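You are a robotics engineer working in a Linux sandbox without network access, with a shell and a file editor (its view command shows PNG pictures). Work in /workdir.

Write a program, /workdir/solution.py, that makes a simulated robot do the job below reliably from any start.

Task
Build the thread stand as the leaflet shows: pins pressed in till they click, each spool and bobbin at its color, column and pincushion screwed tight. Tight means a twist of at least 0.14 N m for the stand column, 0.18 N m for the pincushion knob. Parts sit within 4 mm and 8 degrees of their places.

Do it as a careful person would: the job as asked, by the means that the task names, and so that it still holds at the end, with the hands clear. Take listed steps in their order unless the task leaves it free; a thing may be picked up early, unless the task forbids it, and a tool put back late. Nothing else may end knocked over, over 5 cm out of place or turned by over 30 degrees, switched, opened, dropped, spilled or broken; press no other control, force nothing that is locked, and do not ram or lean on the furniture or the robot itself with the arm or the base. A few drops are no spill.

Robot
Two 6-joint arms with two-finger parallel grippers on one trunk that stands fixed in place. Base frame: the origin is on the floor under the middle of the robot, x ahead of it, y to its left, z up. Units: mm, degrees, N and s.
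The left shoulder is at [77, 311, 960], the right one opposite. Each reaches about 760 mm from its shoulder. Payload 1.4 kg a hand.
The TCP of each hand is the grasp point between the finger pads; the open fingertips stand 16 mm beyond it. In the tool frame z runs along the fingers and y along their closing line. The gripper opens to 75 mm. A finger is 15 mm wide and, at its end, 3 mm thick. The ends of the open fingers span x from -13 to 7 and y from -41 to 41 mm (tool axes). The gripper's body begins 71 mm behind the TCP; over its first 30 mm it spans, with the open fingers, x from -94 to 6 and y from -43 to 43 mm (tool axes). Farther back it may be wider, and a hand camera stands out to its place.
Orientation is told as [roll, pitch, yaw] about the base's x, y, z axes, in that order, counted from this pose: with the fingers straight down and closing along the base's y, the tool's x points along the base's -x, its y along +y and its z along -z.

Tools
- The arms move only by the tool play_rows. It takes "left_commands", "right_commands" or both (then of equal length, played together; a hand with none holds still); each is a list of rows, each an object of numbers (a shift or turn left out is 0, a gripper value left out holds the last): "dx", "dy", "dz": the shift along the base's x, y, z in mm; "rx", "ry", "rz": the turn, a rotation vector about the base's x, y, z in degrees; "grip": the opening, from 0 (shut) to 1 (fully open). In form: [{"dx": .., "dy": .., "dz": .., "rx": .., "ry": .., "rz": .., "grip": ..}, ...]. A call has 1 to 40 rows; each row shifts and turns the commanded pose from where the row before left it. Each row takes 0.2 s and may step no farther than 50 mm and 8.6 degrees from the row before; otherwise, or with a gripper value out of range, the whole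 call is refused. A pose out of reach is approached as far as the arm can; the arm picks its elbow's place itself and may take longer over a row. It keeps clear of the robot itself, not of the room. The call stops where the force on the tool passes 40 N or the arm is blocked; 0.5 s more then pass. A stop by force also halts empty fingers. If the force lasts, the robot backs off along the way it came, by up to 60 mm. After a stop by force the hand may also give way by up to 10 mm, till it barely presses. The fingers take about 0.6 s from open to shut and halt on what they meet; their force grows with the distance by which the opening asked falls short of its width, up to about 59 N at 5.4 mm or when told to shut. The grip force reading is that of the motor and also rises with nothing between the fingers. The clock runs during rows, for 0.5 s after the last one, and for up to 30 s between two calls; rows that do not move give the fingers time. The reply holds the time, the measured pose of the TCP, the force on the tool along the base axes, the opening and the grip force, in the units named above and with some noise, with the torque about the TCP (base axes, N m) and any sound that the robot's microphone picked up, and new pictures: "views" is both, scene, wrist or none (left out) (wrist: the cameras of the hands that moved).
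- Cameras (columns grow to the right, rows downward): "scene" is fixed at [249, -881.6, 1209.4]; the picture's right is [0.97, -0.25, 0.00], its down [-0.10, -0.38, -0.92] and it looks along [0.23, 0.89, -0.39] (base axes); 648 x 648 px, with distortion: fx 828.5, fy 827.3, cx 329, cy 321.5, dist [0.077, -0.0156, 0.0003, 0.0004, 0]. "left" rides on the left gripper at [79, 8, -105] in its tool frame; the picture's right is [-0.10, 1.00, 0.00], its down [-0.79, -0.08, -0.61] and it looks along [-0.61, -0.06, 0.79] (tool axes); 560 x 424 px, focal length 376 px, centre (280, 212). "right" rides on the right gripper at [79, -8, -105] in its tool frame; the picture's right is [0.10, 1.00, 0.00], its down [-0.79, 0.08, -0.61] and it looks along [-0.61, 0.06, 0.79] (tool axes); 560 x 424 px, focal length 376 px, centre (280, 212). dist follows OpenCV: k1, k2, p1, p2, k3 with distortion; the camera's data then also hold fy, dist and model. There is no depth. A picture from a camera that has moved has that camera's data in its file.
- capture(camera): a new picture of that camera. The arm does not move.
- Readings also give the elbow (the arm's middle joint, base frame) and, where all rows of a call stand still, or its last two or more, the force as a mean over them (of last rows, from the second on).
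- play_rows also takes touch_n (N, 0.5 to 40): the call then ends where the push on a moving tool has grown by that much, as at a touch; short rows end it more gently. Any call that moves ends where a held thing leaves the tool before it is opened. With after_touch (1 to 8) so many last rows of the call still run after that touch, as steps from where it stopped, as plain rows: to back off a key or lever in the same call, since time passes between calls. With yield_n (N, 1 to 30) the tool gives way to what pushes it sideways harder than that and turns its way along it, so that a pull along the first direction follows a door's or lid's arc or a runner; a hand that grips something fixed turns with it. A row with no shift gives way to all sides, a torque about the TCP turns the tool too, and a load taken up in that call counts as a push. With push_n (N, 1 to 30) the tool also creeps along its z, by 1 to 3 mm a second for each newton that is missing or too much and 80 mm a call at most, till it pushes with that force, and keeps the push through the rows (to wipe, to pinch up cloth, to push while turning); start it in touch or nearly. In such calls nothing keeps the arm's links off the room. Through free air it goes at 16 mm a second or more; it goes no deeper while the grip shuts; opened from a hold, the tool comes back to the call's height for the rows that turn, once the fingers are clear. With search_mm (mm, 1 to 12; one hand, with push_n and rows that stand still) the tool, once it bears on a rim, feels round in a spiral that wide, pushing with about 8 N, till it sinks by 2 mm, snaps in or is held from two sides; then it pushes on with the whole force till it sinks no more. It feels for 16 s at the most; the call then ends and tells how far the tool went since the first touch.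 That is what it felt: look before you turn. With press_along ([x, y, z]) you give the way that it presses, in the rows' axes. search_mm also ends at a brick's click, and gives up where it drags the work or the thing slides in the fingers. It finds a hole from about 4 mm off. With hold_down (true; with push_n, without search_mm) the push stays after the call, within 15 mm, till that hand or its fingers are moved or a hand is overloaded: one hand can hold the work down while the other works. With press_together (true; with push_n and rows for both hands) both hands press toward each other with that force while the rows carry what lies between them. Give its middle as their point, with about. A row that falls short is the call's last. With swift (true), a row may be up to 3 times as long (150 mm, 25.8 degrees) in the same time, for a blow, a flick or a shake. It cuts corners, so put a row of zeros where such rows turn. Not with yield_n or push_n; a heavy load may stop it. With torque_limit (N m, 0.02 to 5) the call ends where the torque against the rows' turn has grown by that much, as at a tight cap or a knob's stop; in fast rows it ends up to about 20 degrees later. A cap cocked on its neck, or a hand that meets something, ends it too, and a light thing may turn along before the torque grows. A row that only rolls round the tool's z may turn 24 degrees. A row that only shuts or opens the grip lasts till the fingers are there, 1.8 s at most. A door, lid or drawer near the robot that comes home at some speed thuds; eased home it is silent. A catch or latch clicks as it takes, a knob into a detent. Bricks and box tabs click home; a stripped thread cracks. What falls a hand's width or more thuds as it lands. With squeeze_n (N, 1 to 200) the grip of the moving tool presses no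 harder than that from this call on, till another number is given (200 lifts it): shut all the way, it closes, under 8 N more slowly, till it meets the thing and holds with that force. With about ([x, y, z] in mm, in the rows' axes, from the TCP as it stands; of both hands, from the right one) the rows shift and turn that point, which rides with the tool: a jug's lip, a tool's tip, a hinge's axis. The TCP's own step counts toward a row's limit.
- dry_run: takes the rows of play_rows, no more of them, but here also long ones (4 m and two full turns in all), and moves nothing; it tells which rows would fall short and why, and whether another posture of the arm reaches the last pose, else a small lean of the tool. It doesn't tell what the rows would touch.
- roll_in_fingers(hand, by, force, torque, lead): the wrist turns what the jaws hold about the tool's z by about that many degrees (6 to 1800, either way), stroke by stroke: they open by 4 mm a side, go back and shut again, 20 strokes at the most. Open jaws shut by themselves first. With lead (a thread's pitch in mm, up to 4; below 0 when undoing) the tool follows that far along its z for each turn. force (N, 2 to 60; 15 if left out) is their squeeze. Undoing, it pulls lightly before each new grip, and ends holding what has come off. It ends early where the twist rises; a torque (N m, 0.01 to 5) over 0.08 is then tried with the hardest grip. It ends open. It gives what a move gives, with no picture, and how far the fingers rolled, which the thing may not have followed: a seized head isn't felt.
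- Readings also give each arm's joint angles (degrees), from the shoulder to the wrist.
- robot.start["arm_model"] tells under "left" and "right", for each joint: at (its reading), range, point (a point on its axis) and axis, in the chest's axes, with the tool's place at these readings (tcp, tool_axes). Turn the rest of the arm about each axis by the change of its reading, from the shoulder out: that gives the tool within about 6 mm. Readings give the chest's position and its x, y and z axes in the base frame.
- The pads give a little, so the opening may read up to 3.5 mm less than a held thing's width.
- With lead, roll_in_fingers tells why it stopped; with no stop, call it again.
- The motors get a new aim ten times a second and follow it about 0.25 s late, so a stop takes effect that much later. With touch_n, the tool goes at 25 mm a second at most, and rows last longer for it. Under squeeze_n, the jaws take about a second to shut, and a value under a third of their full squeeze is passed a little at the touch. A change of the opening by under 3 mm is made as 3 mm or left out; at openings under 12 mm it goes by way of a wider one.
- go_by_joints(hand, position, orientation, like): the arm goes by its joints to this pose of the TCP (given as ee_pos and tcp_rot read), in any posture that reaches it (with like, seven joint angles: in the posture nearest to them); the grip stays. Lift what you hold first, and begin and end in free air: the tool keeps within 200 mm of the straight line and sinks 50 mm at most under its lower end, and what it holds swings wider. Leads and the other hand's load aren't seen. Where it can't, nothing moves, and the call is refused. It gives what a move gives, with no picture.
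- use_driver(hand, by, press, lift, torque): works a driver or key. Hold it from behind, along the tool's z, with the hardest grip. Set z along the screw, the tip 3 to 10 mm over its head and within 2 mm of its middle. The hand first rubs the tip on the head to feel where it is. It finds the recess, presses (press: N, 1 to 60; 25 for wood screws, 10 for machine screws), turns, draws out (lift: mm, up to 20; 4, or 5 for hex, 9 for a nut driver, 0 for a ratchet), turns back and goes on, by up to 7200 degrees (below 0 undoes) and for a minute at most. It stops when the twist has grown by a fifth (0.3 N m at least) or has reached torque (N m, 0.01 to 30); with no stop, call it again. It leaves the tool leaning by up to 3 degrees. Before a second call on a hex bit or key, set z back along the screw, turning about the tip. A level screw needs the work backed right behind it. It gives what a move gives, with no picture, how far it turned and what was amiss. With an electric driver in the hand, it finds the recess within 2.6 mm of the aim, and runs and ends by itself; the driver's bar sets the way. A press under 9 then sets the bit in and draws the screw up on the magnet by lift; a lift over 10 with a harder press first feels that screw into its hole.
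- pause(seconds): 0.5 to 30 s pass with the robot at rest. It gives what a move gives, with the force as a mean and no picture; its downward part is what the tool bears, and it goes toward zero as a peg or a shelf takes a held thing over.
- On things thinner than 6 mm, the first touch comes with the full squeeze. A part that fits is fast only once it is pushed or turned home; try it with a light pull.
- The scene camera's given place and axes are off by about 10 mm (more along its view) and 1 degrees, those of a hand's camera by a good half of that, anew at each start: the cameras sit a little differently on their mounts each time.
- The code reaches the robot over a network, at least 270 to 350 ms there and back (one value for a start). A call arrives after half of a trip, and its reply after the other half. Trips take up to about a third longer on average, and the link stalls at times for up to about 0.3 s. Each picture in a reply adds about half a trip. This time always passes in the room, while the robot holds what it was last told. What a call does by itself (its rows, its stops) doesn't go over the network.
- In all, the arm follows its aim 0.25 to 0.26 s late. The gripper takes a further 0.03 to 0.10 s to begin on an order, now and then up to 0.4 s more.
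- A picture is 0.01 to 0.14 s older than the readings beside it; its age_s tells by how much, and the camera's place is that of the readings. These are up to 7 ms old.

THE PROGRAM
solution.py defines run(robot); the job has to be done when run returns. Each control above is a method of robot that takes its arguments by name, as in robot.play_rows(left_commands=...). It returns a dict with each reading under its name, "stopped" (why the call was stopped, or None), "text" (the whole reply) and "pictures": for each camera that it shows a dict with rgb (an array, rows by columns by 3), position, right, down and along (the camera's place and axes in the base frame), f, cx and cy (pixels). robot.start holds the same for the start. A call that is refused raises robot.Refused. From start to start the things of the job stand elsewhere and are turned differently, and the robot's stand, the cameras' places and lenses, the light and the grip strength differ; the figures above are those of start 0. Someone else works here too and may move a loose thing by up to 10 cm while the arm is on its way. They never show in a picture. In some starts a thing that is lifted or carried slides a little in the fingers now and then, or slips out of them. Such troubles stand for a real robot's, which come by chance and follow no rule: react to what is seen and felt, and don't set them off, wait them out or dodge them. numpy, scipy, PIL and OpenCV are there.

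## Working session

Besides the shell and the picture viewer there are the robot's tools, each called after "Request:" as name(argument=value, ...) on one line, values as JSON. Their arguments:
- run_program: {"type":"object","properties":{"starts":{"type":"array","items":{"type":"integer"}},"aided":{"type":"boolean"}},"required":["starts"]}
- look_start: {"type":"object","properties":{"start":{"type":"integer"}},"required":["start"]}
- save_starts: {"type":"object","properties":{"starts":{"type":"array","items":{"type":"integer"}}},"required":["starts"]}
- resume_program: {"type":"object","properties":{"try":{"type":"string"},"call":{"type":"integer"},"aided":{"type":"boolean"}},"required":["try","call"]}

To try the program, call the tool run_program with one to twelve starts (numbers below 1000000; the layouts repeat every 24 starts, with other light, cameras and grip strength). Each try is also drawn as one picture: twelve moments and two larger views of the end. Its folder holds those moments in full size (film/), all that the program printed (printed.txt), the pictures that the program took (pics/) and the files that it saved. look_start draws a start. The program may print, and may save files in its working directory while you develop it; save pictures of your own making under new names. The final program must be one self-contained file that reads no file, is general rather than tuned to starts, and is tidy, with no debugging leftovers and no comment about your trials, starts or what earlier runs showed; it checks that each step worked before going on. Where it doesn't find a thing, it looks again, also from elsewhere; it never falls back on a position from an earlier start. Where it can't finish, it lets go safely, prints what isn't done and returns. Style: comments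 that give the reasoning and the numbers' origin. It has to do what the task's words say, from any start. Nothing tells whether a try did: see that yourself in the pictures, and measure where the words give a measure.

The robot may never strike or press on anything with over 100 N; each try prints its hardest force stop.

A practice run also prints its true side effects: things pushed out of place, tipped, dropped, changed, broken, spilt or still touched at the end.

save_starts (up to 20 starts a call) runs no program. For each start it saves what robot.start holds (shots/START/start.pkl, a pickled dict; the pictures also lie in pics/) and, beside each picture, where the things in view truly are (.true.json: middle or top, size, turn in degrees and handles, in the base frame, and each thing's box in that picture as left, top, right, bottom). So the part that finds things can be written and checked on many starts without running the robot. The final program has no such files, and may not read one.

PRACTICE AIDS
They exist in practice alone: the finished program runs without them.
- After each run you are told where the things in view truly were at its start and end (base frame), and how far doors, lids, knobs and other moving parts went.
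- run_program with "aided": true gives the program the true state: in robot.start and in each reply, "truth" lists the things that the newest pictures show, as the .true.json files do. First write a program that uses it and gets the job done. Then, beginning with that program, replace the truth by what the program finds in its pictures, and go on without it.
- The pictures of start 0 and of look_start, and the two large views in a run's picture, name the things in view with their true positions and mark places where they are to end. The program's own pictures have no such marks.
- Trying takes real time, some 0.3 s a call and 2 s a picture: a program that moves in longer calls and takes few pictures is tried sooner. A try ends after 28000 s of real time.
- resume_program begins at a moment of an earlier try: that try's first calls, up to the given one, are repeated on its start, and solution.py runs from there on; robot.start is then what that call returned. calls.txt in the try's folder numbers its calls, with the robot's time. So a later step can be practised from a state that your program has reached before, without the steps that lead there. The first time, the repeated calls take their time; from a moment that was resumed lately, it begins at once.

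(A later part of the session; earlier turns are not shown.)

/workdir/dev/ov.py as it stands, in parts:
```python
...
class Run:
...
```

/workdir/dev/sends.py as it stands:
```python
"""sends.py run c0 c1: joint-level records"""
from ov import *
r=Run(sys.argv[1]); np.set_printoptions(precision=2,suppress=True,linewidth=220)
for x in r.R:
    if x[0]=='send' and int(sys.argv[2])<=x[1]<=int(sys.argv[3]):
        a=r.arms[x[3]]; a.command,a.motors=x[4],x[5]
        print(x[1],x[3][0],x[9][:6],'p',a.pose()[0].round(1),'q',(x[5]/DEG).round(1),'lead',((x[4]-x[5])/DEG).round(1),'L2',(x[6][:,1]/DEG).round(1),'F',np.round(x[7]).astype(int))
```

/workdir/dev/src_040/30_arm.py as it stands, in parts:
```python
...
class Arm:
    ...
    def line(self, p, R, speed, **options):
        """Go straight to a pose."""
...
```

View /workdir/dev/m.png

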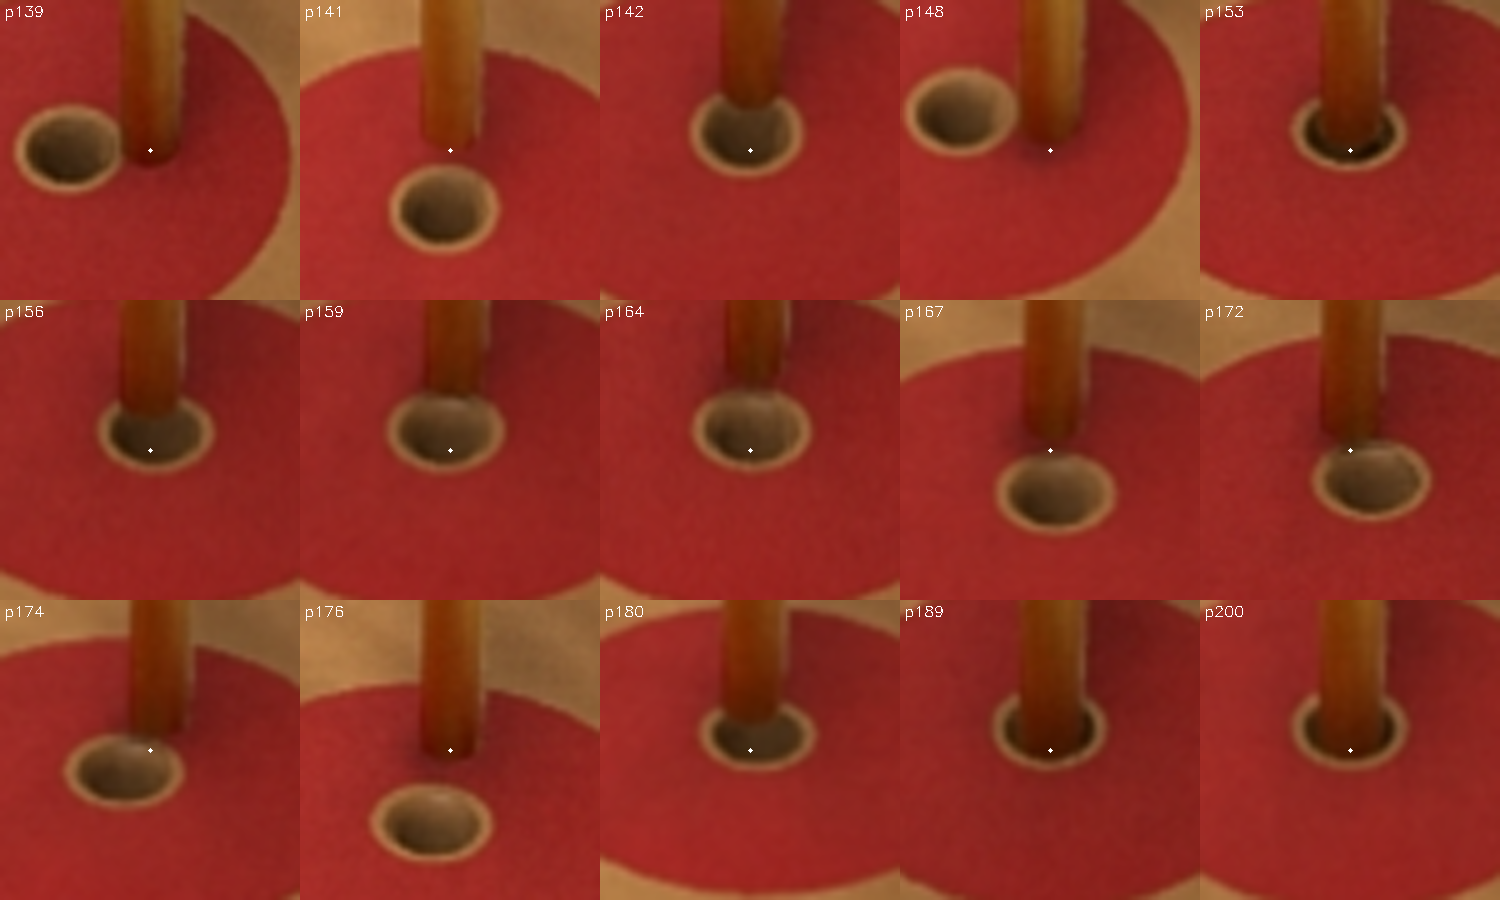

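```bash
cd /workdir/dev; python sends.py 040_start140 529 536 | cut -c1-170; echo; python sends.py 040_start140 551 560 | cut -c1-170; echo; python sends.py 040_start140 579 585 | cut -c1-170; echo;  python sends.py 040_start140 625 631 | cut -c1-170
```

```text
529 r settle p [470.1  58.8 839.4] q [41.5 55.6 54.8 45.9 -0.3 -0.6] lead [-0.3 -2.1 -0.4 -1.   0.3 -0.5] L2 [-1.5  1.7] F [-3 -1 -1]
530 r settle p [470.7  58.5 840. ] q [41.5 55.5 54.9 45.9 -0.2 -0.6] lead [-0.1 -2.  -0.8 -0.8  0.2 -0.6] L2 [-1.5  1.7] F [ 0  0 -1]
531 r sink p [469.7  57.4 831.5] q [41.6 56.6 54.8 45.8 -0.3 -0.8] lead [-0.1  1.9 -0.7 -0.8  0.3 -0.4] L2 [-1.5  1.7] F [-4 -2  2]
532 r sink p [471.4  58.6 830.8] q [41.5 56.8 54.6 45.3 -0.1 -1.1] lead [-0.   2.5 -0.6 -0.3  0.1 -0.2] L2 [-1.5  1.7] F [-2 -2  1]
533 r sink p [471.4  58.9 830.5] q [41.5 56.9 54.6 45.3 -0.1 -1.2] lead [-0.   2.5 -0.5 -0.3  0.1 -0.1] L2 [-1.5  1.7] F [-3 -2  6]
534 r sink p [471.3  59.3 830.1] q [41.5 56.8 54.8 45.1  0.  -1.3] lead [-0.   3.1 -0.7 -0.  -0.   0. ] L2 [-1.5  1.7] F [-2 -1  6]
535 r sink p [470.5  60.5 829.8] q [41.6 56.9 54.7 45.1  0.2 -1.3] lead [-0.1  3.3 -0.6 -0.1 -0.2  0.1] L2 [-1.5  1.7] F [-5 -4  5]
536 r view p [470.6  60.6 829.7] q [41.6 57.  54.6 45.1  0.2 -1.3] lead [-0.1  3.2 -0.5 -0.1 -0.2  0.1] L2 [-1.5  1.7] F [-4 -3  4]

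551 r settle p [467.5  65.1 835.3] q [42.5 55.7 56.  44.1 -0.8  1.4] lead [ 0.6  0.9 -0.9 -0.6 -0.4  0.9] L2 [-1.5  1.7] F [0 0 0]
552 r view p [467.5  65.2 835.3] q [42.5 55.7 56.  44.1 -0.8  1.4] lead [ 0.6  0.8 -0.9 -0.6 -0.4  0.9] L2 [-1.5  1.7] F [ 1  0 -1]
553 r sink p [467.5  65.6 828.8] q [42.6 56.5 55.9 43.6 -0.8  1.6] lead [ 0.6  2.1 -0.8 -0.2 -0.4  0.7] L2 [-1.5  1.7] F [-1 -1  2]
554 r sink p [467.7  66.  828.7] q [42.6 56.5 56.  43.5 -0.9  1.7] lead [ 0.5  2.2 -0.9 -0.  -0.4  0.6] L2 [-1.5  1.7] F [0 0 2]
555 r sink p [468.   66.5 827.6] q [42.6 56.5 56.1 43.2 -0.9  1.7] lead [ 0.5  2.5 -1.   0.3 -0.4  0.5] L2 [-1.5  1.7] F [-2 -1  3]
556 r sink p [468.2  66.4 827.3] q [42.6 56.6 56.1 43.1 -1.   1.7] lead [ 0.5  2.4 -1.   0.3 -0.3  0.5] L2 [-1.5  1.7] F [-3 -4  4]
557 r sink p [468.1  66.5 827.1] q [42.6 56.7 55.9 43.3 -1.   1.8] lead [ 0.5  2.7 -0.8  0.1 -0.3  0.5] L2 [-1.5  1.7] F [-5 -5  2]
558 r sink p [467.9  66.5 826.8] q [42.7 56.7 56.  43.3 -1.1  1.8] lead [ 0.4  3.2 -0.9  0.2 -0.1  0.5] L2 [-1.5  1.7] F [-6 -4  4]
559 r sink p [468.1  66.4 826.6] q [42.7 56.7 55.9 43.3 -1.2  1.8] lead [ 0.4  3.5 -0.8  0.2 -0.   0.4] L2 [-1.5  1.7] F [-3 -1  6]
560 r view p [468.4  66.4 826.5] q [42.7 56.8 55.8 43.3 -1.3  1.9] lead [ 0.4  3.5 -0.7  0.2  0.1  0.4] L2 [-1.5  1.7] F [-3 -2  5]

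579 r follow p [472.8  60.5 828.1] q [41.6 57.6 53.8 45.3 -1.2 -0.3] lead [-0.5  1.3  0.3 -0.6 -0.8 -0.6] L2 [-1.3  1.5] F [-2 -1  1]
580 r settle p [473.2  60.8 828.4] q [41.6 57.5 53.6 45.4 -1.3  0.4] lead [-0.2 -1.8  0.4 -1.  -0.2  0.5] L2 [-1.3  1.5] F [ 2  2 -1]
581 r sink p [471.9  60.1 821.5] q [41.6 58.4 53.6 45.3 -1.2  0.7] lead [-0.2  1.9  0.4 -0.9 -0.3  0.2] L2 [-1.3  1.5] F [-2 -3  3]
582 r sink p [471.5  60.6 821. ] q [41.7 58.4 53.7 45.2 -1.1  0.6] lead [-0.2  2.6  0.3 -0.8 -0.5  0.3] L2 [-1.3  1.5] F [-1 -1  5]
583 r sink p [471.7  60.2 820.9] q [41.6 58.4 53.7 45.1 -0.9  0.6] lead [-0.2  3.   0.3 -0.8 -0.6  0.3] L2 [-1.3  1.5] F [-2 -1  5]
584 r sink p [471.6  60.4 820.6] q [41.6 58.4 53.8 45.1 -0.9  0.6] lead [-0.2  3.3  0.2 -0.7 -0.6  0.3] L2 [-1.3  1.5] F [-2 -1  6]
585 r view p [471.6  60.4 820.5] q [41.6 58.4 53.8 45.1 -0.9  0.6] lead [-0.2  3.3  0.2 -0.7 -0.6  0.3] L2 [-1.3  1.5] F [-1  0  7]

625 r view p [467.1  64.6 825.3] q [42.4 49.7 70.9 29.  -0.1  0.6] lead [ 0.3 -1.9 -0.6 -0.4  0.3 -0.6] L2 [-1.3  1.5] F [ 0  1 -1]
626 r sink p [465.5  63.7 819.1] q [42.5 50.5 70.8 29.1 -0.   0.4] lead [ 0.3  1.7 -0.5 -0.5  0.3 -0.4] L2 [-1.3  1.5] F [-3 -3  2]
627 r sink p [465.5  63.8 819.1] q [42.5 50.5 71.  28.9 -0.   0.4] lead [ 0.3  2.  -0.7 -0.3  0.3 -0.4] L2 [-1.3  1.5] F [-1 -2  4]
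628 r sink p [465.4  64.1 818.9] q [42.5 50.5 71.  28.9 -0.   0.4] lead [ 0.2  2.3 -0.6 -0.3  0.3 -0.4] L2 [-1.3  1.5] F [-1 -2  6]
629 r sink p [465.4  64.  818.6] q [42.5 50.6 70.8 29.1  0.   0.3] lead [ 0.2  2.6 -0.5 -0.5  0.2 -0.3] L2 [-1.3  1.5] F [-4 -4  4]
630 r sink p [465.4  64.  818.5] q [42.5 50.6 70.8 29.   0.   0.3] lead [ 0.2  3.1 -0.5 -0.5  0.2 -0.3] L2 [-1.3  1.5] F [-4 -4  5]
631 r view p [465.3  64.2 818.6] q [42.5 50.6 70.8 29.1  0.   0.3] lead [ 0.2  3.1 -0.5 -0.5  0.2 -0.3] L2 [-1.3  1.5] F [-4 -5  6]
```

```bash
cd /workdir; grep -E " p(138|139|140|141|142|148|153|156|159|176|189|200)   base" runs/040_start140/out.txt | cut -c1-100 | uniq -f3 | head -20; cd dev; python - <<'E'
from ov import *
r=Run('040_start140'); o=[]
for n in (137,138,139,140,141,142,147,148,149,153,156,176):
    im=cv2.imread(r.files[n-1])[...,::-1][::-1,::-1]
    c=im[170:380,215:290].copy(); c=cv2.resize(c,None,fx=1.75,fy=4,interpolation=cv2.INTER_CUBIC)
    for y in range(0,c.shape[0],40): cv2.line(c,(0,y),(12,y),(255,255,255))
    cv2.putText(c,'p%d'%n,(14,16),0,.5,(255,255,255),1); o.append(c)
cv2.imwrite('m.png',np.hstack(o)[...,::-1])
E
```

```text
1197 c527 p138   base [436.3 113.4 761.8] d [ 0.1 -1.5  0.3] yaw-0.2 s0.79 e207
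1197 c527 p138   base [436.3 113.3 761.8] d [-0.  -0.   0.3] yaw+0.0 s0.79 e209
1212 c536 p139   base [435.2 113.2 761.2] d [-1.1 -0.1 -0.3] yaw+0.3 s0.76 e194
1212 c536 p139   base [435.2 113.2 761.2] d [-0.   0.  -0.3] yaw-0.0 s0.76 e194
1229 c548 p140   base [436.4 113.5 762. ] d [1.1 0.3 0.5] yaw-0.3 s0.78 e206
1234 c552 p141   base [436.3 113.3 762.5] d [-0.1 -0.2  1. ] yaw+0.2 s0.77 e193
1247 c560 p142   base [436.  112.5 761.1] d [-0.3 -0.8 -0.4] yaw+0.0 s0.77 e181
1308 c585 p148   base [435.3 112.8 761. ] d [-0.8 -0.5 -0.5] yaw+0.1 s0.76 e165
1308 c585 p148   base [435.3 112.9 761. ] d [ 0.   0.1 -0.5] yaw-0.0 s0.76 e166
1349 c613 p153   base [435.5 113.9 760.9] d [-0.6  0.2 -0.6] yaw+0.1 s0.80 e187
1376 c631 p156   base [436.4 113.3 761. ] d [-0.9 -0.2 -0.5] yaw+0.1 s0.82 e186
1408 c654 p159   base [435.9 113.3 760.9] d [-0.1  0.1 -0.6] yaw+0.2 s0.79 e179
1617 c801 p176   base [435.9 114.1 760.8] d [-0.5 -0.4 -0.7] yaw+0.1 s0.83 e175
1705 c856 p189   base [436.2 113.5 761.3] d [-0.1 -0.  -0.2] yaw+0.0 s0.76 e149
1785 c910 p200   base [436.4 113.8 761.4] d [-0.6 -0.3 -0.1] yaw+0.0 s0.75 e146
```

View /workdir/dev/m.png

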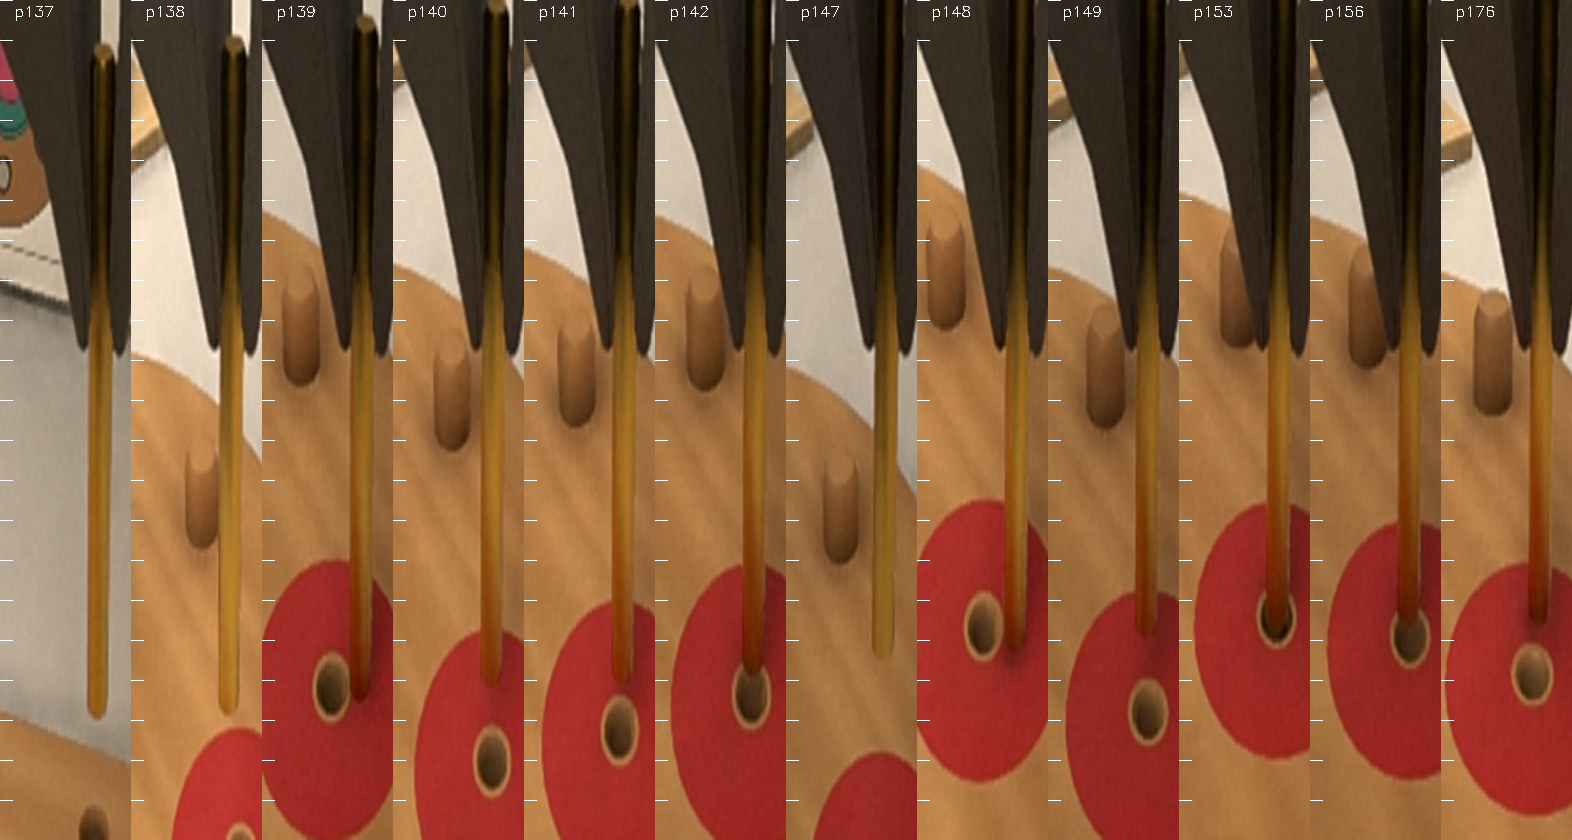

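```bash
cd /workdir; wc -l src/*; cat src/90_build.py
```

```text
   162 src/10_geometry.py
    56 src/20_hand.py
   272 src/30_arm.py
   168 src/40_view.py
   252 src/50_things.py
    37 src/55_shapes.py
   120 src/60_calibrate.py
   248 src/70_table.py
   385 src/75_plan.py
   216 src/80_look.py
   216 src/85_handle.py
   467 src/90_build.py
  2599 total


# ---------------------------------------------------------------------------
# Building the stand
# ---------------------------------------------------------------------------

# The leaflet's steps. The pins may go into their holes in any order.
STEPS = [[Seat(COLUMN, CENTRE, 772, 785)],
         [Seat(PIN, SITES[name], 760.5, 772.1) for name in COLOURS],
         *[[Seat(SPOOLS[name], SITES[name], 772.1, 835.5)] for name in COLOURS],
         *[[Seat(BOBBINS[name], SITES[name], 817.1, 835.5)] for name in COLOURS],
         [Seat(THIMBLE, SITES["peg"], 771.5, 785.5)],
         [Seat(DISH, CENTRE, 867, 881.3)],
         [Seat(CUSHION, CENTRE, 870.5, 881.3)]]
# These parts go in only a few mm by their weight; so much shows that they have. For the others it is 4.5.
SHORT_ENTRIES = {PIN: 3.0, COLUMN: 3.0, CUSHION: 2.5}
# A rim is felt for down to 7 mm below where it should be, and farther with a pin, which may have tipped unseen.
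DEEPEST_FEEL = {PIN: 12}
# The task's tolerance for a part's place.
TOLERANCE = 4.0
# The twist that is aimed at, over what free turning reads: about twice what the task
# asks for, since the reading is reckoned from the motors.
TWISTS = {COLUMN: 0.30, CUSHION: 0.35}
# Where a part is tried next if it bears on a rim, along and across the camera's sight (mm).
# Holes take their parts from about 1.4 mm off, and the distance is what is least sure.
OFFSETS_TO_TRY = [(0, 0), (0, 0), (1.7, 0), (-1.7, 0), (0, 0), (0, 1.5), (0, -1.5), (3.2, 0), (-3.2, 0)]


class Builder(Hands):
    def __init__(self, robot):
        super().__init__(robot)
        # The parts on the base by their seats, and the seats whose parts are fully home.
        self.mounted, self.done = {}, set()
        # Where the base stood when it was last found handy, and the troubles since the last pick.
        self.handy, self.setbacks = None, 0
        self.refused = robot.Refused

    def draw_base_near(self):
        """Slide the base, by its stud or its column, to where both hands can work on it from above."""
        if self.handy is not None and apart(self.handy, self.table.base.p) < 25:
            return
        self.find_base()
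        shift = self.planner.nearer_base() - self.table.base.p
        handle = max(self.table.fitted(), key=lambda part: (part.shape is COLUMN, part.shape is STUD))

        def cost(hold):
            p, R = hold.grasp.hand(hold.thing)
            q = hold.arm.joints_for(p + shift, R)
            return np.inf if q is None else hold.cost + strain(q) + abs(hold.grasp.lean)

        holds = [self.planner.hold(arm, grasp, handle)
                 for arm in self.arms for grasp in grasps_of(handle.shape) if norm(shift) > 25]
        hold = min(filter(None, holds), key=cost, default=None)
        if hold and cost(hold) < np.inf:
            self.slide_base(hold, shift)
            self.find_base()
        self.handy = self.table.base.p.copy()

    def take_handle(self, hold):
        """Grip the base by its stud or its column. Returns the hand's pose."""
        arm, grasp, handle, self.grasp = hold.arm, hold.grasp, hold.thing, hold.grasp
        arm.grip(grasp.opening)
        self.sight_base(self.go(arm, arm.joints_for(*grasp.hand(handle, hold.rise))))
        if apart(self.table.base.p, handle.p) > 10:
            raise Trouble("the base is not where it was")
        p, R = grasp.hand(Thing(handle.shape, at_height(self.table.base.p, handle.p[2]), handle.R))
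        arm.line(p, R, 25)
        arm.settle(p, R, within=1.4, point=grasp.pad, tries=6)
        self.close(arm, grasp, handle.shape)
        return p, R

    def slide_base(self, hold, shift):
        arm, (p, R) = hold.arm, self.take_handle(hold)
        try:
            arm.line(p + shift, R, 40, free=False)
        finally:
            self.table.move_base(at_height(arm.pose()[0] - p, 0), 0)
            self.let_go(arm, 45)

    def turn_base(self, by):
        """Turn the base by its column: clockwise, so that the thread can only get tighter."""
        while by > 10 * DEG:
            hold, sweep = self.planner.stroke(next(part for part in self.table.fitted() if part.shape is COLUMN))
            if sweep < 20 * DEG:
                return
            arm, pose, step = hold.arm, self.take_handle(hold), min(by, sweep)
            try:
                self.swing_round(arm, pose, self.table.base.p, np.linspace(0, -step, int(step / (5 * DEG)) + 2))
                self.table.move_base(CENTRE, -step)
            finally:
                self.let_go(arm, 45)
            self.sight_base(arm.view())
            by -= step

    # -- Fitting a part

    def aim(self, arm, seat, R, carried=False):
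        """Look at the held part and the base. Returns the hand's pose that puts the one on the other's seat."""
        view = arm.view()
        held = self.sight_held(view, carried)
        # Making up for more would take the hand out of the room that was planned for it.
        if angle(R @ held.axis, UP) > 8 * DEG:
            raise Trouble(f"the {seat.shape.name} has tipped in the fingers")
        return hand_for(held, R, seat.on(self.sight_base(view)))

    def depth(self, arm, seat, p, R):
        """How far the held part's foot is below the rim that it is to pass, if this pose would seat it."""
        above = arm.held.carried(*arm.pose()).at(0) - arm.held.carried(p, R).at(0)
        return seat.entry - seat.foot - above[2]

    def sink_and_aim(self, arm, seat, p, R, depth):
        arm.sink(depth - self.depth(arm, seat, p, R), 3.5)
        return self.aim(arm, seat, R)

    def bearing_aim(self, arm, seat, p, R):
        """The held part rests on the rim. If it seems to be below that, it is nearer along the camera's sight."""
        depth, sight = self.depth(arm, seat, p, R), arm.held.at(0) - arm.lens()[0]
        if abs(depth) > DEEPEST_FEEL.get(seat.shape, 7) - 1:
            raise Trouble(f"the {seat.shape.name} does not come down where it should")
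        held = arm.held.carried(sight * depth / (arm.pose()[1] @ sight)[2], np.eye(3))
        foot = held.at(0)
        # A pin whose foot is that far off has swung about the pads.
        tipped = swing(held.axis * [1, 0, 1], (self.grasp.pad - foot) * [1, 0, 1])
        if seat.shape is PIN and norm(turn_of(tipped)) > 4 * DEG:
            held = held.relative(foot, np.eye(3)).carried(foot, tipped)
        arm.held, self.gripped, self.felt = held, held, True
        return self.aim(arm, seat, R)

    def feel_rim(self, arm, seat, p, R):
        """Set the part down beside its hole. That touch tells its distance, which a picture hardly does."""
        travel, things = seat.entry - seat.foot, self.table.fitted()
        beside = max((p + travel * UP + side * R[:, 1] for side in (-7.5, 7.5)),
                     key=lambda p: self.table.elbow_room(p, R, arm.opening, things, 25))
        self.hover(arm, beside, R, arm.held.at(0), gap=9, within=1.4, tries=4)
        p, R = self.bearing_aim(arm, seat, *self.sink_and_aim(arm, seat, p, R, DEEPEST_FEEL.get(seat.shape, 7)))
        arm.rise(6)
        return p, R

    def insert(self, hold, seat):
        """Bring the held part into its hole or onto its spike, as far as it goes."""
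        arm = hold.arm
        hold, R, view = self.carry(hold)
        if apart(seat.on(self.sight_base(view)).p, hold.thing.p) > 10:
            raise Trouble("the base is not where it was")
        p, R = self.aim(arm, seat, R, carried=True)
        enough = SHORT_ENTRIES.get(seat.shape, 4.5)
        if seat.shape in (*SHORT_ENTRIES, *FREEDOMS):
            p, R = self.feel_rim(arm, seat, p, R)
        for along, sideways in OFFSETS_TO_TRY:
            offset = (seat.entry - seat.foot) * UP + along * unit(at_height(-R[:, 0], 0)) + sideways * R[:, 1]
            for _ in range(4):
                if not self.hover(arm, p + offset, R, arm.held.at(0)):
                    break
                p, R = self.aim(arm, seat, R)
            p, R = self.sink_and_aim(arm, seat, p, R, enough + 3)
            if self.depth(arm, seat, p, R) > enough:
                if self.lower(arm, seat, p, R):
                    return
                (p, R), self.felt = self.aim(arm, seat, R, carried=True), False
            if not self.felt:
                p, R = self.bearing_aim(arm, seat, p, R)
            arm.rise(6)
        raise Trouble(f"the {seat.shape.name} does not go into its place")

    def lower(self, arm, seat, p, R):
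        """Take a part that seems started the rest of its way down. Returns whether it truly was."""
        if seat.shape is PIN:
            # Beyond 24 N the pin slides through the fingers. Their very ends can only start it.
            return self.press(arm, p, R, arm.held.at(0), 9 if self.grasp.pad[2] else 24)
        if arm.pose()[0][2] - p[2] > 12:
            arm.line(p + 3 * UP, R, 25, free=False)
        arm.sink(arm.pose()[0][2] - p[2] + 1, 3 if seat.shape in TWISTS else 2)
        return self.felt or self.depth(arm, seat, *self.aim(arm, seat, R)) > 7

    def press(self, arm, p, R, point, most):
        """Press a pin on to a pose, harder and harder, till it clicks. Returns whether it is in its hole.

        There it goes almost freely to 5 mm from home, where one on the rim stays at 11.
        The arm gives by about 0.2 mm for each newton, and may be stopped as blocked.
        """
        arm.clicked = inside = False
        with contextlib.suppress(Trouble):
            for force in range(3, most + 1, 3):
                # An aim far below a pin that sticks would swing the wrist forward and tip the pin.
                short = 0 if inside else max(arm.pose()[0][2] - p[2] - 5, 0)
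                if (q := arm.joints_for(p + short * UP, R, spare=5 * DEG)) is None:
                    break
                arm.follow([q + arm.press_lead(q, -force * UP)], free=False)
                here, turned = arm.pose()
                miss = here + turned @ point - p - R @ point
                if arm.clicked or norm(miss[:2]) > 5 + 0.15 * force:
                    break
                inside |= miss[2] + 0.2 * force < 7.1
                if force >= 15 and not inside:
                    break
        arm.relax()
        return arm.clicked or inside

    def press_top(self, seat):
        """Press a started pin home with the shut fingers' ends. Push fits take up to about 25 N."""
        holds = [self.planner.seated(arm, Grasp(PIN, lean * DEG, PIN.height, FINGER_APEX[2]), seat)
                 for arm in self.arms for lean in range(0, 25, 6)]
        hold = min(filter(None, holds), key=lambda hold: hold.cost + 9 * hold.grasp.lean, default=None)
        if hold is None:
            raise Trouble("the pin's top is out of reach")
        arm, grasp, self.grasp = hold.arm, hold.grasp, hold.grasp
        arm.grip(0)
        view, presses = self.go(arm, arm.joints_for(*grasp.hand(hold.thing, hold.rise))), 0
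        for _ in range(4):
            pin = self.off_seat(seat, view)
            p, R = grasp.hand(Thing(PIN, seat.on(self.sight_base(view)).p, hold.thing.R))
            self.hover(arm, p + at_height(pin.at(PIN.height) if pin else CENTRE, 4), R, grasp.pad, gap=11)
            arm.sink(arm.pose()[0][2] - p[2] + 8, 3)
            arm.clicked = False
            # Fingers that have missed the top sink on beside it.
            if arm.pose()[0][2] > p[2] - 5.5:
                self.press(arm, p, R, grasp.pad, 30)
                presses += 1
            self.withdraw(arm, 30)
            view = arm.view()
            if arm.clicked:
                return view
            if presses == 3:
                print("A pin was pressed as hard as the arm can, but no click was heard.")
                return view
        raise Trouble("the fingers miss the pin's top")

    def mount(self, hold, seat):
        """Bring the held part as far home as it goes, and let go of it."""
        arm = hold.arm
        try:
            self.insert(hold, seat)
        except Trouble:
            # A part that slips out right over its seat may well have landed on it.
            if not self.has_dropped(arm) or apart(arm.held.carried(*arm.pose()).p, hold.thing.p) > 10:
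                raise
            arm.clicked = False
        self.mounted[seat] = seat.part()
        self.table.base.shape.parts.append(self.mounted[seat])
        if seat.shape is PIN and arm.clicked:
            self.done.add(seat)
        self.let_go(arm, hold.rise)
        return arm.view()

    def unmount(self, seat):
        self.table.base.shape.parts.remove(self.mounted.pop(seat))
        self.done.discard(seat)

    def lift_off(self, seat, height):
        """Take a part that has stuck on its way down off its spike again."""
        holds = [self.planner.seated(arm, grasp, seat) for arm in self.arms for grasp in grasps_of(seat.shape)]
        if hold := min(filter(None, holds), key=lambda hold: hold.cost + hold.grasp.cost, default=None):
            hold.thing.p[2] += height
            try:
                self.pick(hold, hold.thing, [])
            finally:
                if hold.arm.held:
                    self.unmount(seat)

    # -- Checking

    def off_seat(self, seat, view):
        """A part on the base as a picture shows it, from the middle of its seat; None if it does not show it."""
        base = self.sight_base(view)
        target = seat.on(base)
        others = [base] + [part.carried(base.p, base.R) for part in base.shape.parts if part is not self.mounted[seat]]
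        if seat.shape is PIN and seat not in self.done:
            # Until it has clicked, it stands about 4 mm high and may lean by 6 degrees.
            pin = target.relative(target.at(0), np.eye(3))
            tried = [pin.carried(target.at(4), turn(np.array([a, b, 0]) * DEG))
                     for a, b in itertools.product(range(-6, 7, 2), repeat=2)]
        else:
            tried = [target.carried(height * UP, np.eye(3)) for height in np.arange(-1, seat.entry - seat.foot + 2)]
        start = max(tried, key=lambda thing: view.agreement(thing.outline(view, others)))
        seen = fit(start, [view], (0.4, 0.4, 1), (2, 2, 1), others=others, pivot=start.at(0))
        # The thimble mirrors the wood, so the bare peg could pass for it.
        if seat.shape is THIMBLE:
            peg = next(part for part in others if part.shape is PEG)
            if fit(peg, [view], (0.4, 0.4, 0.4), (0.2, 0.2, 1), others=others).support > 0.5:
                return None
        return seen.relative(target.p, np.eye(3)) if seen.support > 0.42 and seen.evidence > 15 else None

    def check(self, seat, views, limit=np.inf):
        """How far over its seat a part is. It is looked at from several sides before it counts
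        as lost, or as higher than the limit."""
        views, place, heights = list(views), seat.on(self.table.base).p, []
        arm = views[-1].arm if views else self.nearest_arm(place)
        for index in range(len(views) + 3):
            if index == len(views):
                views.append(self.go(arm, self.planner.viewpoint(arm, place, views, 200)))
            with contextlib.suppress(Trouble):
                if part := self.off_seat(seat, views[index]):
                    heights.append(part.p[2])
                    if part.p[2] < limit:
                        break
        if heights:
            return min(heights)
        self.find_base()
        if apart(seat.on(self.table.base).p, place) > 15:
            return self.check(seat, [], limit)
        self.unmount(seat)
        self.table.mislay(seat.shape, place)
        raise Trouble(f"the {seat.shape.name} is not in its place")

    # -- Threads

    def swing_round(self, arm, pose, axis_point, angles, push=0.0, **options):
        """Turn the hand from a pose about an upright axis, through these angles, pressing down."""
        p, R = pose
        goals = [arm.joints_for(axis_point + rot_z(a) @ (p - axis_point), rot_z(a) @ R, spare=5 * DEG) for a in angles]
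        if any(q is None for q in goals):
            raise Trouble(f"the {arm.side} arm cannot turn that far")
        arm.follow([q + arm.press_lead(q, -push * UP) for q in goals], free=False, **options)
        return -arm.reply[arm.side + "_torque"][2] * np.sign(angles[-1] - angles[0])

    def screw(self, seat):
        """Turn a started part down, stroke by stroke, and tighten it."""
        part = seat.on(self.table.base).carried(4 * UP, np.eye(3))
        hold, sweep = self.planner.stroke(part)
        if hold is None:
            raise Trouble(f"no hand can turn the {seat.shape.name}")
        arm, grasp, self.grasp = hold.arm, hold.grasp, hold.grasp
        arm.grip(grasp.opening)
        view = self.go(arm, arm.joints_for(*grasp.hand(hold.thing, hold.rise)))
        # What the twist reads while the thread runs free; the joints' friction alone gives about this.
        middle, free = part.p, [0.07]
        # The threads take about four turns.
        for _ in range(int(10 * 360 * DEG / sweep)):
            seen = self.off_seat(seat, view)
            if seen is None or apart(middle, self.table.base.p) > 20:
                raise Trouble(f"the {seat.shape.name} is not where it was")
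            height = max(seen.p[2], 0)
            middle = seat.on(self.table.base).p + height * UP
            pose = grasp.hand(Thing(seat.shape, middle, hold.thing.R))
            if norm(pose[0] - arm.pose()[0]) > 3:
                arm.line(*pose, 35)
                arm.settle(*pose, within=2.2, point=grasp.pad, tries=4)
            self.close(arm, grasp, seat.shape)
            # The fingers have drawn the part between them.
            p, R = arm.pose()
            middle = middle - R[:, 1] * ((middle - p) @ R[:, 1])
            turned = self.turn_down(arm, middle, sweep, sweep if height > 3 else 33 * DEG, free, TWISTS[seat.shape])
            if turned is None:
                self.let_go(arm, 45)
                return arm.view()
            arm.relax()
            arm.grip(grasp.opening)
            self.swing_round(arm, grasp.hand(Thing(seat.shape, middle, hold.thing.R)), middle,
                             np.linspace(-turned, 0, int(turned / (7.5 * DEG)) + 2), views="wrist")
            view = arm.view()
        raise Trouble(f"the {seat.shape.name} does not get tight")

    def turn_down(self, arm, middle, sweep, piece, free, tight):
        """One clockwise stroke, in pieces. Returns its angle, or None once the twist has grown by `tight`.

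        The base is held only by its friction on the table, so the hand presses down:
        lightly while the thread runs free, and hard for the last degrees.
        """
        pose, turned = arm.pose(), 0.0
        while turned < sweep - 1e-6:
            step = min(sweep - turned, piece)
            angles = np.linspace(turned, turned + step, int(step / (7 * DEG)) + 2)[1:]
            twist, turned = self.swing_round(arm, pose, middle, -angles, 4), angles[-1]
            if twist < np.median(free) + 0.13:
                free.append(twist)
                continue
            for turned in turned + np.arange(12) * 1.5 * DEG:
                twist = self.swing_round(arm, pose, middle, -turned + np.array([1, 0.5, 0]) * DEG, 12)
                if twist > np.median(free) + tight:
                    return None
        return turned

    # -- The job

    def fetch(self, seats):
        """Get a part for one of some seats into a hand. Returns the hold in which it is to end,
        and the seat, which is None if it has to be set down first."""
        for arm in self.arms:
            if arm.held:
                # After trouble a new grasp may do better. A pin would topple, so it is kept longer.
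                grasp = self.grasp.as_seen(arm.held)
                ends = [(hold, seat) for seat in seats if (hold := self.planner.seated(arm, grasp, seat))]
                if ends and self.setbacks < (5 if arm.held.shape is PIN else 3):
                    return min(ends, key=lambda end: end[0].cost)
                self.put_aside(arm)
        self.draw_base_near()
        for may_turn in (True, False):
            thing, views = self.find(seats[0].shape)
            by, pick, put, seat = self.planner.plan(thing, seats, may_turn)
            if not by:
                break
            self.turn_base(by)
        self.setbacks = 0
        self.pick(pick, thing, views)
        return put, seat

    def advance(self, seats):
        """One move of a part toward one of some seats, and all that it then takes to get it home."""
        seat, views = next((seat for seat in seats if seat in self.mounted), None), []
        if seat is None:
            hold, seat = self.fetch(seats)
            if seat is None:
                return self.put(hold)
            views = [self.mount(hold, seat)]
        if seat.shape in (PIN, *TWISTS) and seat not in self.done:
            self.check(seat, views)
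            views = [self.press_top(seat) if seat.shape is PIN else self.screw(seat)]
        # A pin's top is too faint against the column to tell its height; the click has done that.
        limit = np.inf if seat.shape is PIN else TOLERANCE
        if (height := self.check(seat, views, limit)) > limit:
            if seat.shape not in TWISTS:
                self.lift_off(seat, height)
            raise Trouble(f"the {seat.shape.name} stayed {height:.0f} mm short of its place")
        self.done.add(seat)

    def persist(self, step, *arguments, tries=4):
        """Do a step; after trouble, get the hands clear and try it anew."""
        for _ in range(tries):
            try:
                if self.planner:
                    self.recover()
                return step(*arguments)
            except (Trouble, self.refused) as trouble:
                print("Trouble:", trouble)
                self.setbacks += 1
        raise Trouble("too much went wrong")

    def build(self, steps):
        for seats in steps:
            # A part may be set down twice on its way.
            for _ in range(5 * len(seats)):
                if free := [seat for seat in seats if seat not in self.done]:
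                    self.persist(self.advance, free, tries=10)
            if not self.done.issuperset(seats):
                raise Trouble(f"the {seats[0].shape.name} did not get to its place")

    def audit(self):
        """Look the whole stand over. The pins and the column are hidden by now, but other parts stand on them."""
        middle = at_height(self.table.base.p, 825)
        views = [view for arm in self.arms for view in self.look_at(arm, middle, 2, 270)]
        for seat in [seat for seat in self.mounted if seat.shape not in (PIN, COLUMN)]:
            self.check(seat, views)

    def finish(self):
        """Leave the hands empty and clear of everything."""
        for arm in self.arms:
            if arm.held:
                self.put_aside(arm)
            arm.grip(FULL_OPENING)
            self.park(arm)


def run(robot):
    builder = Builder(robot)
    try:
        builder.persist(builder.survey)
        for _ in range(2):
            builder.build(STEPS)
            builder.persist(builder.audit)
            if all(builder.done.issuperset(seats) for seats in STEPS):
                break
    except Trouble as trouble:
        print("Giving up:", trouble)
    with contextlib.suppress(Trouble):
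        builder.persist(builder.finish)
    missing = [seat.shape.name for seats in STEPS for seat in seats if seat not in builder.done]
    print("Not done: " + ", ".join(missing) if missing else "The thread stand is built.")
```

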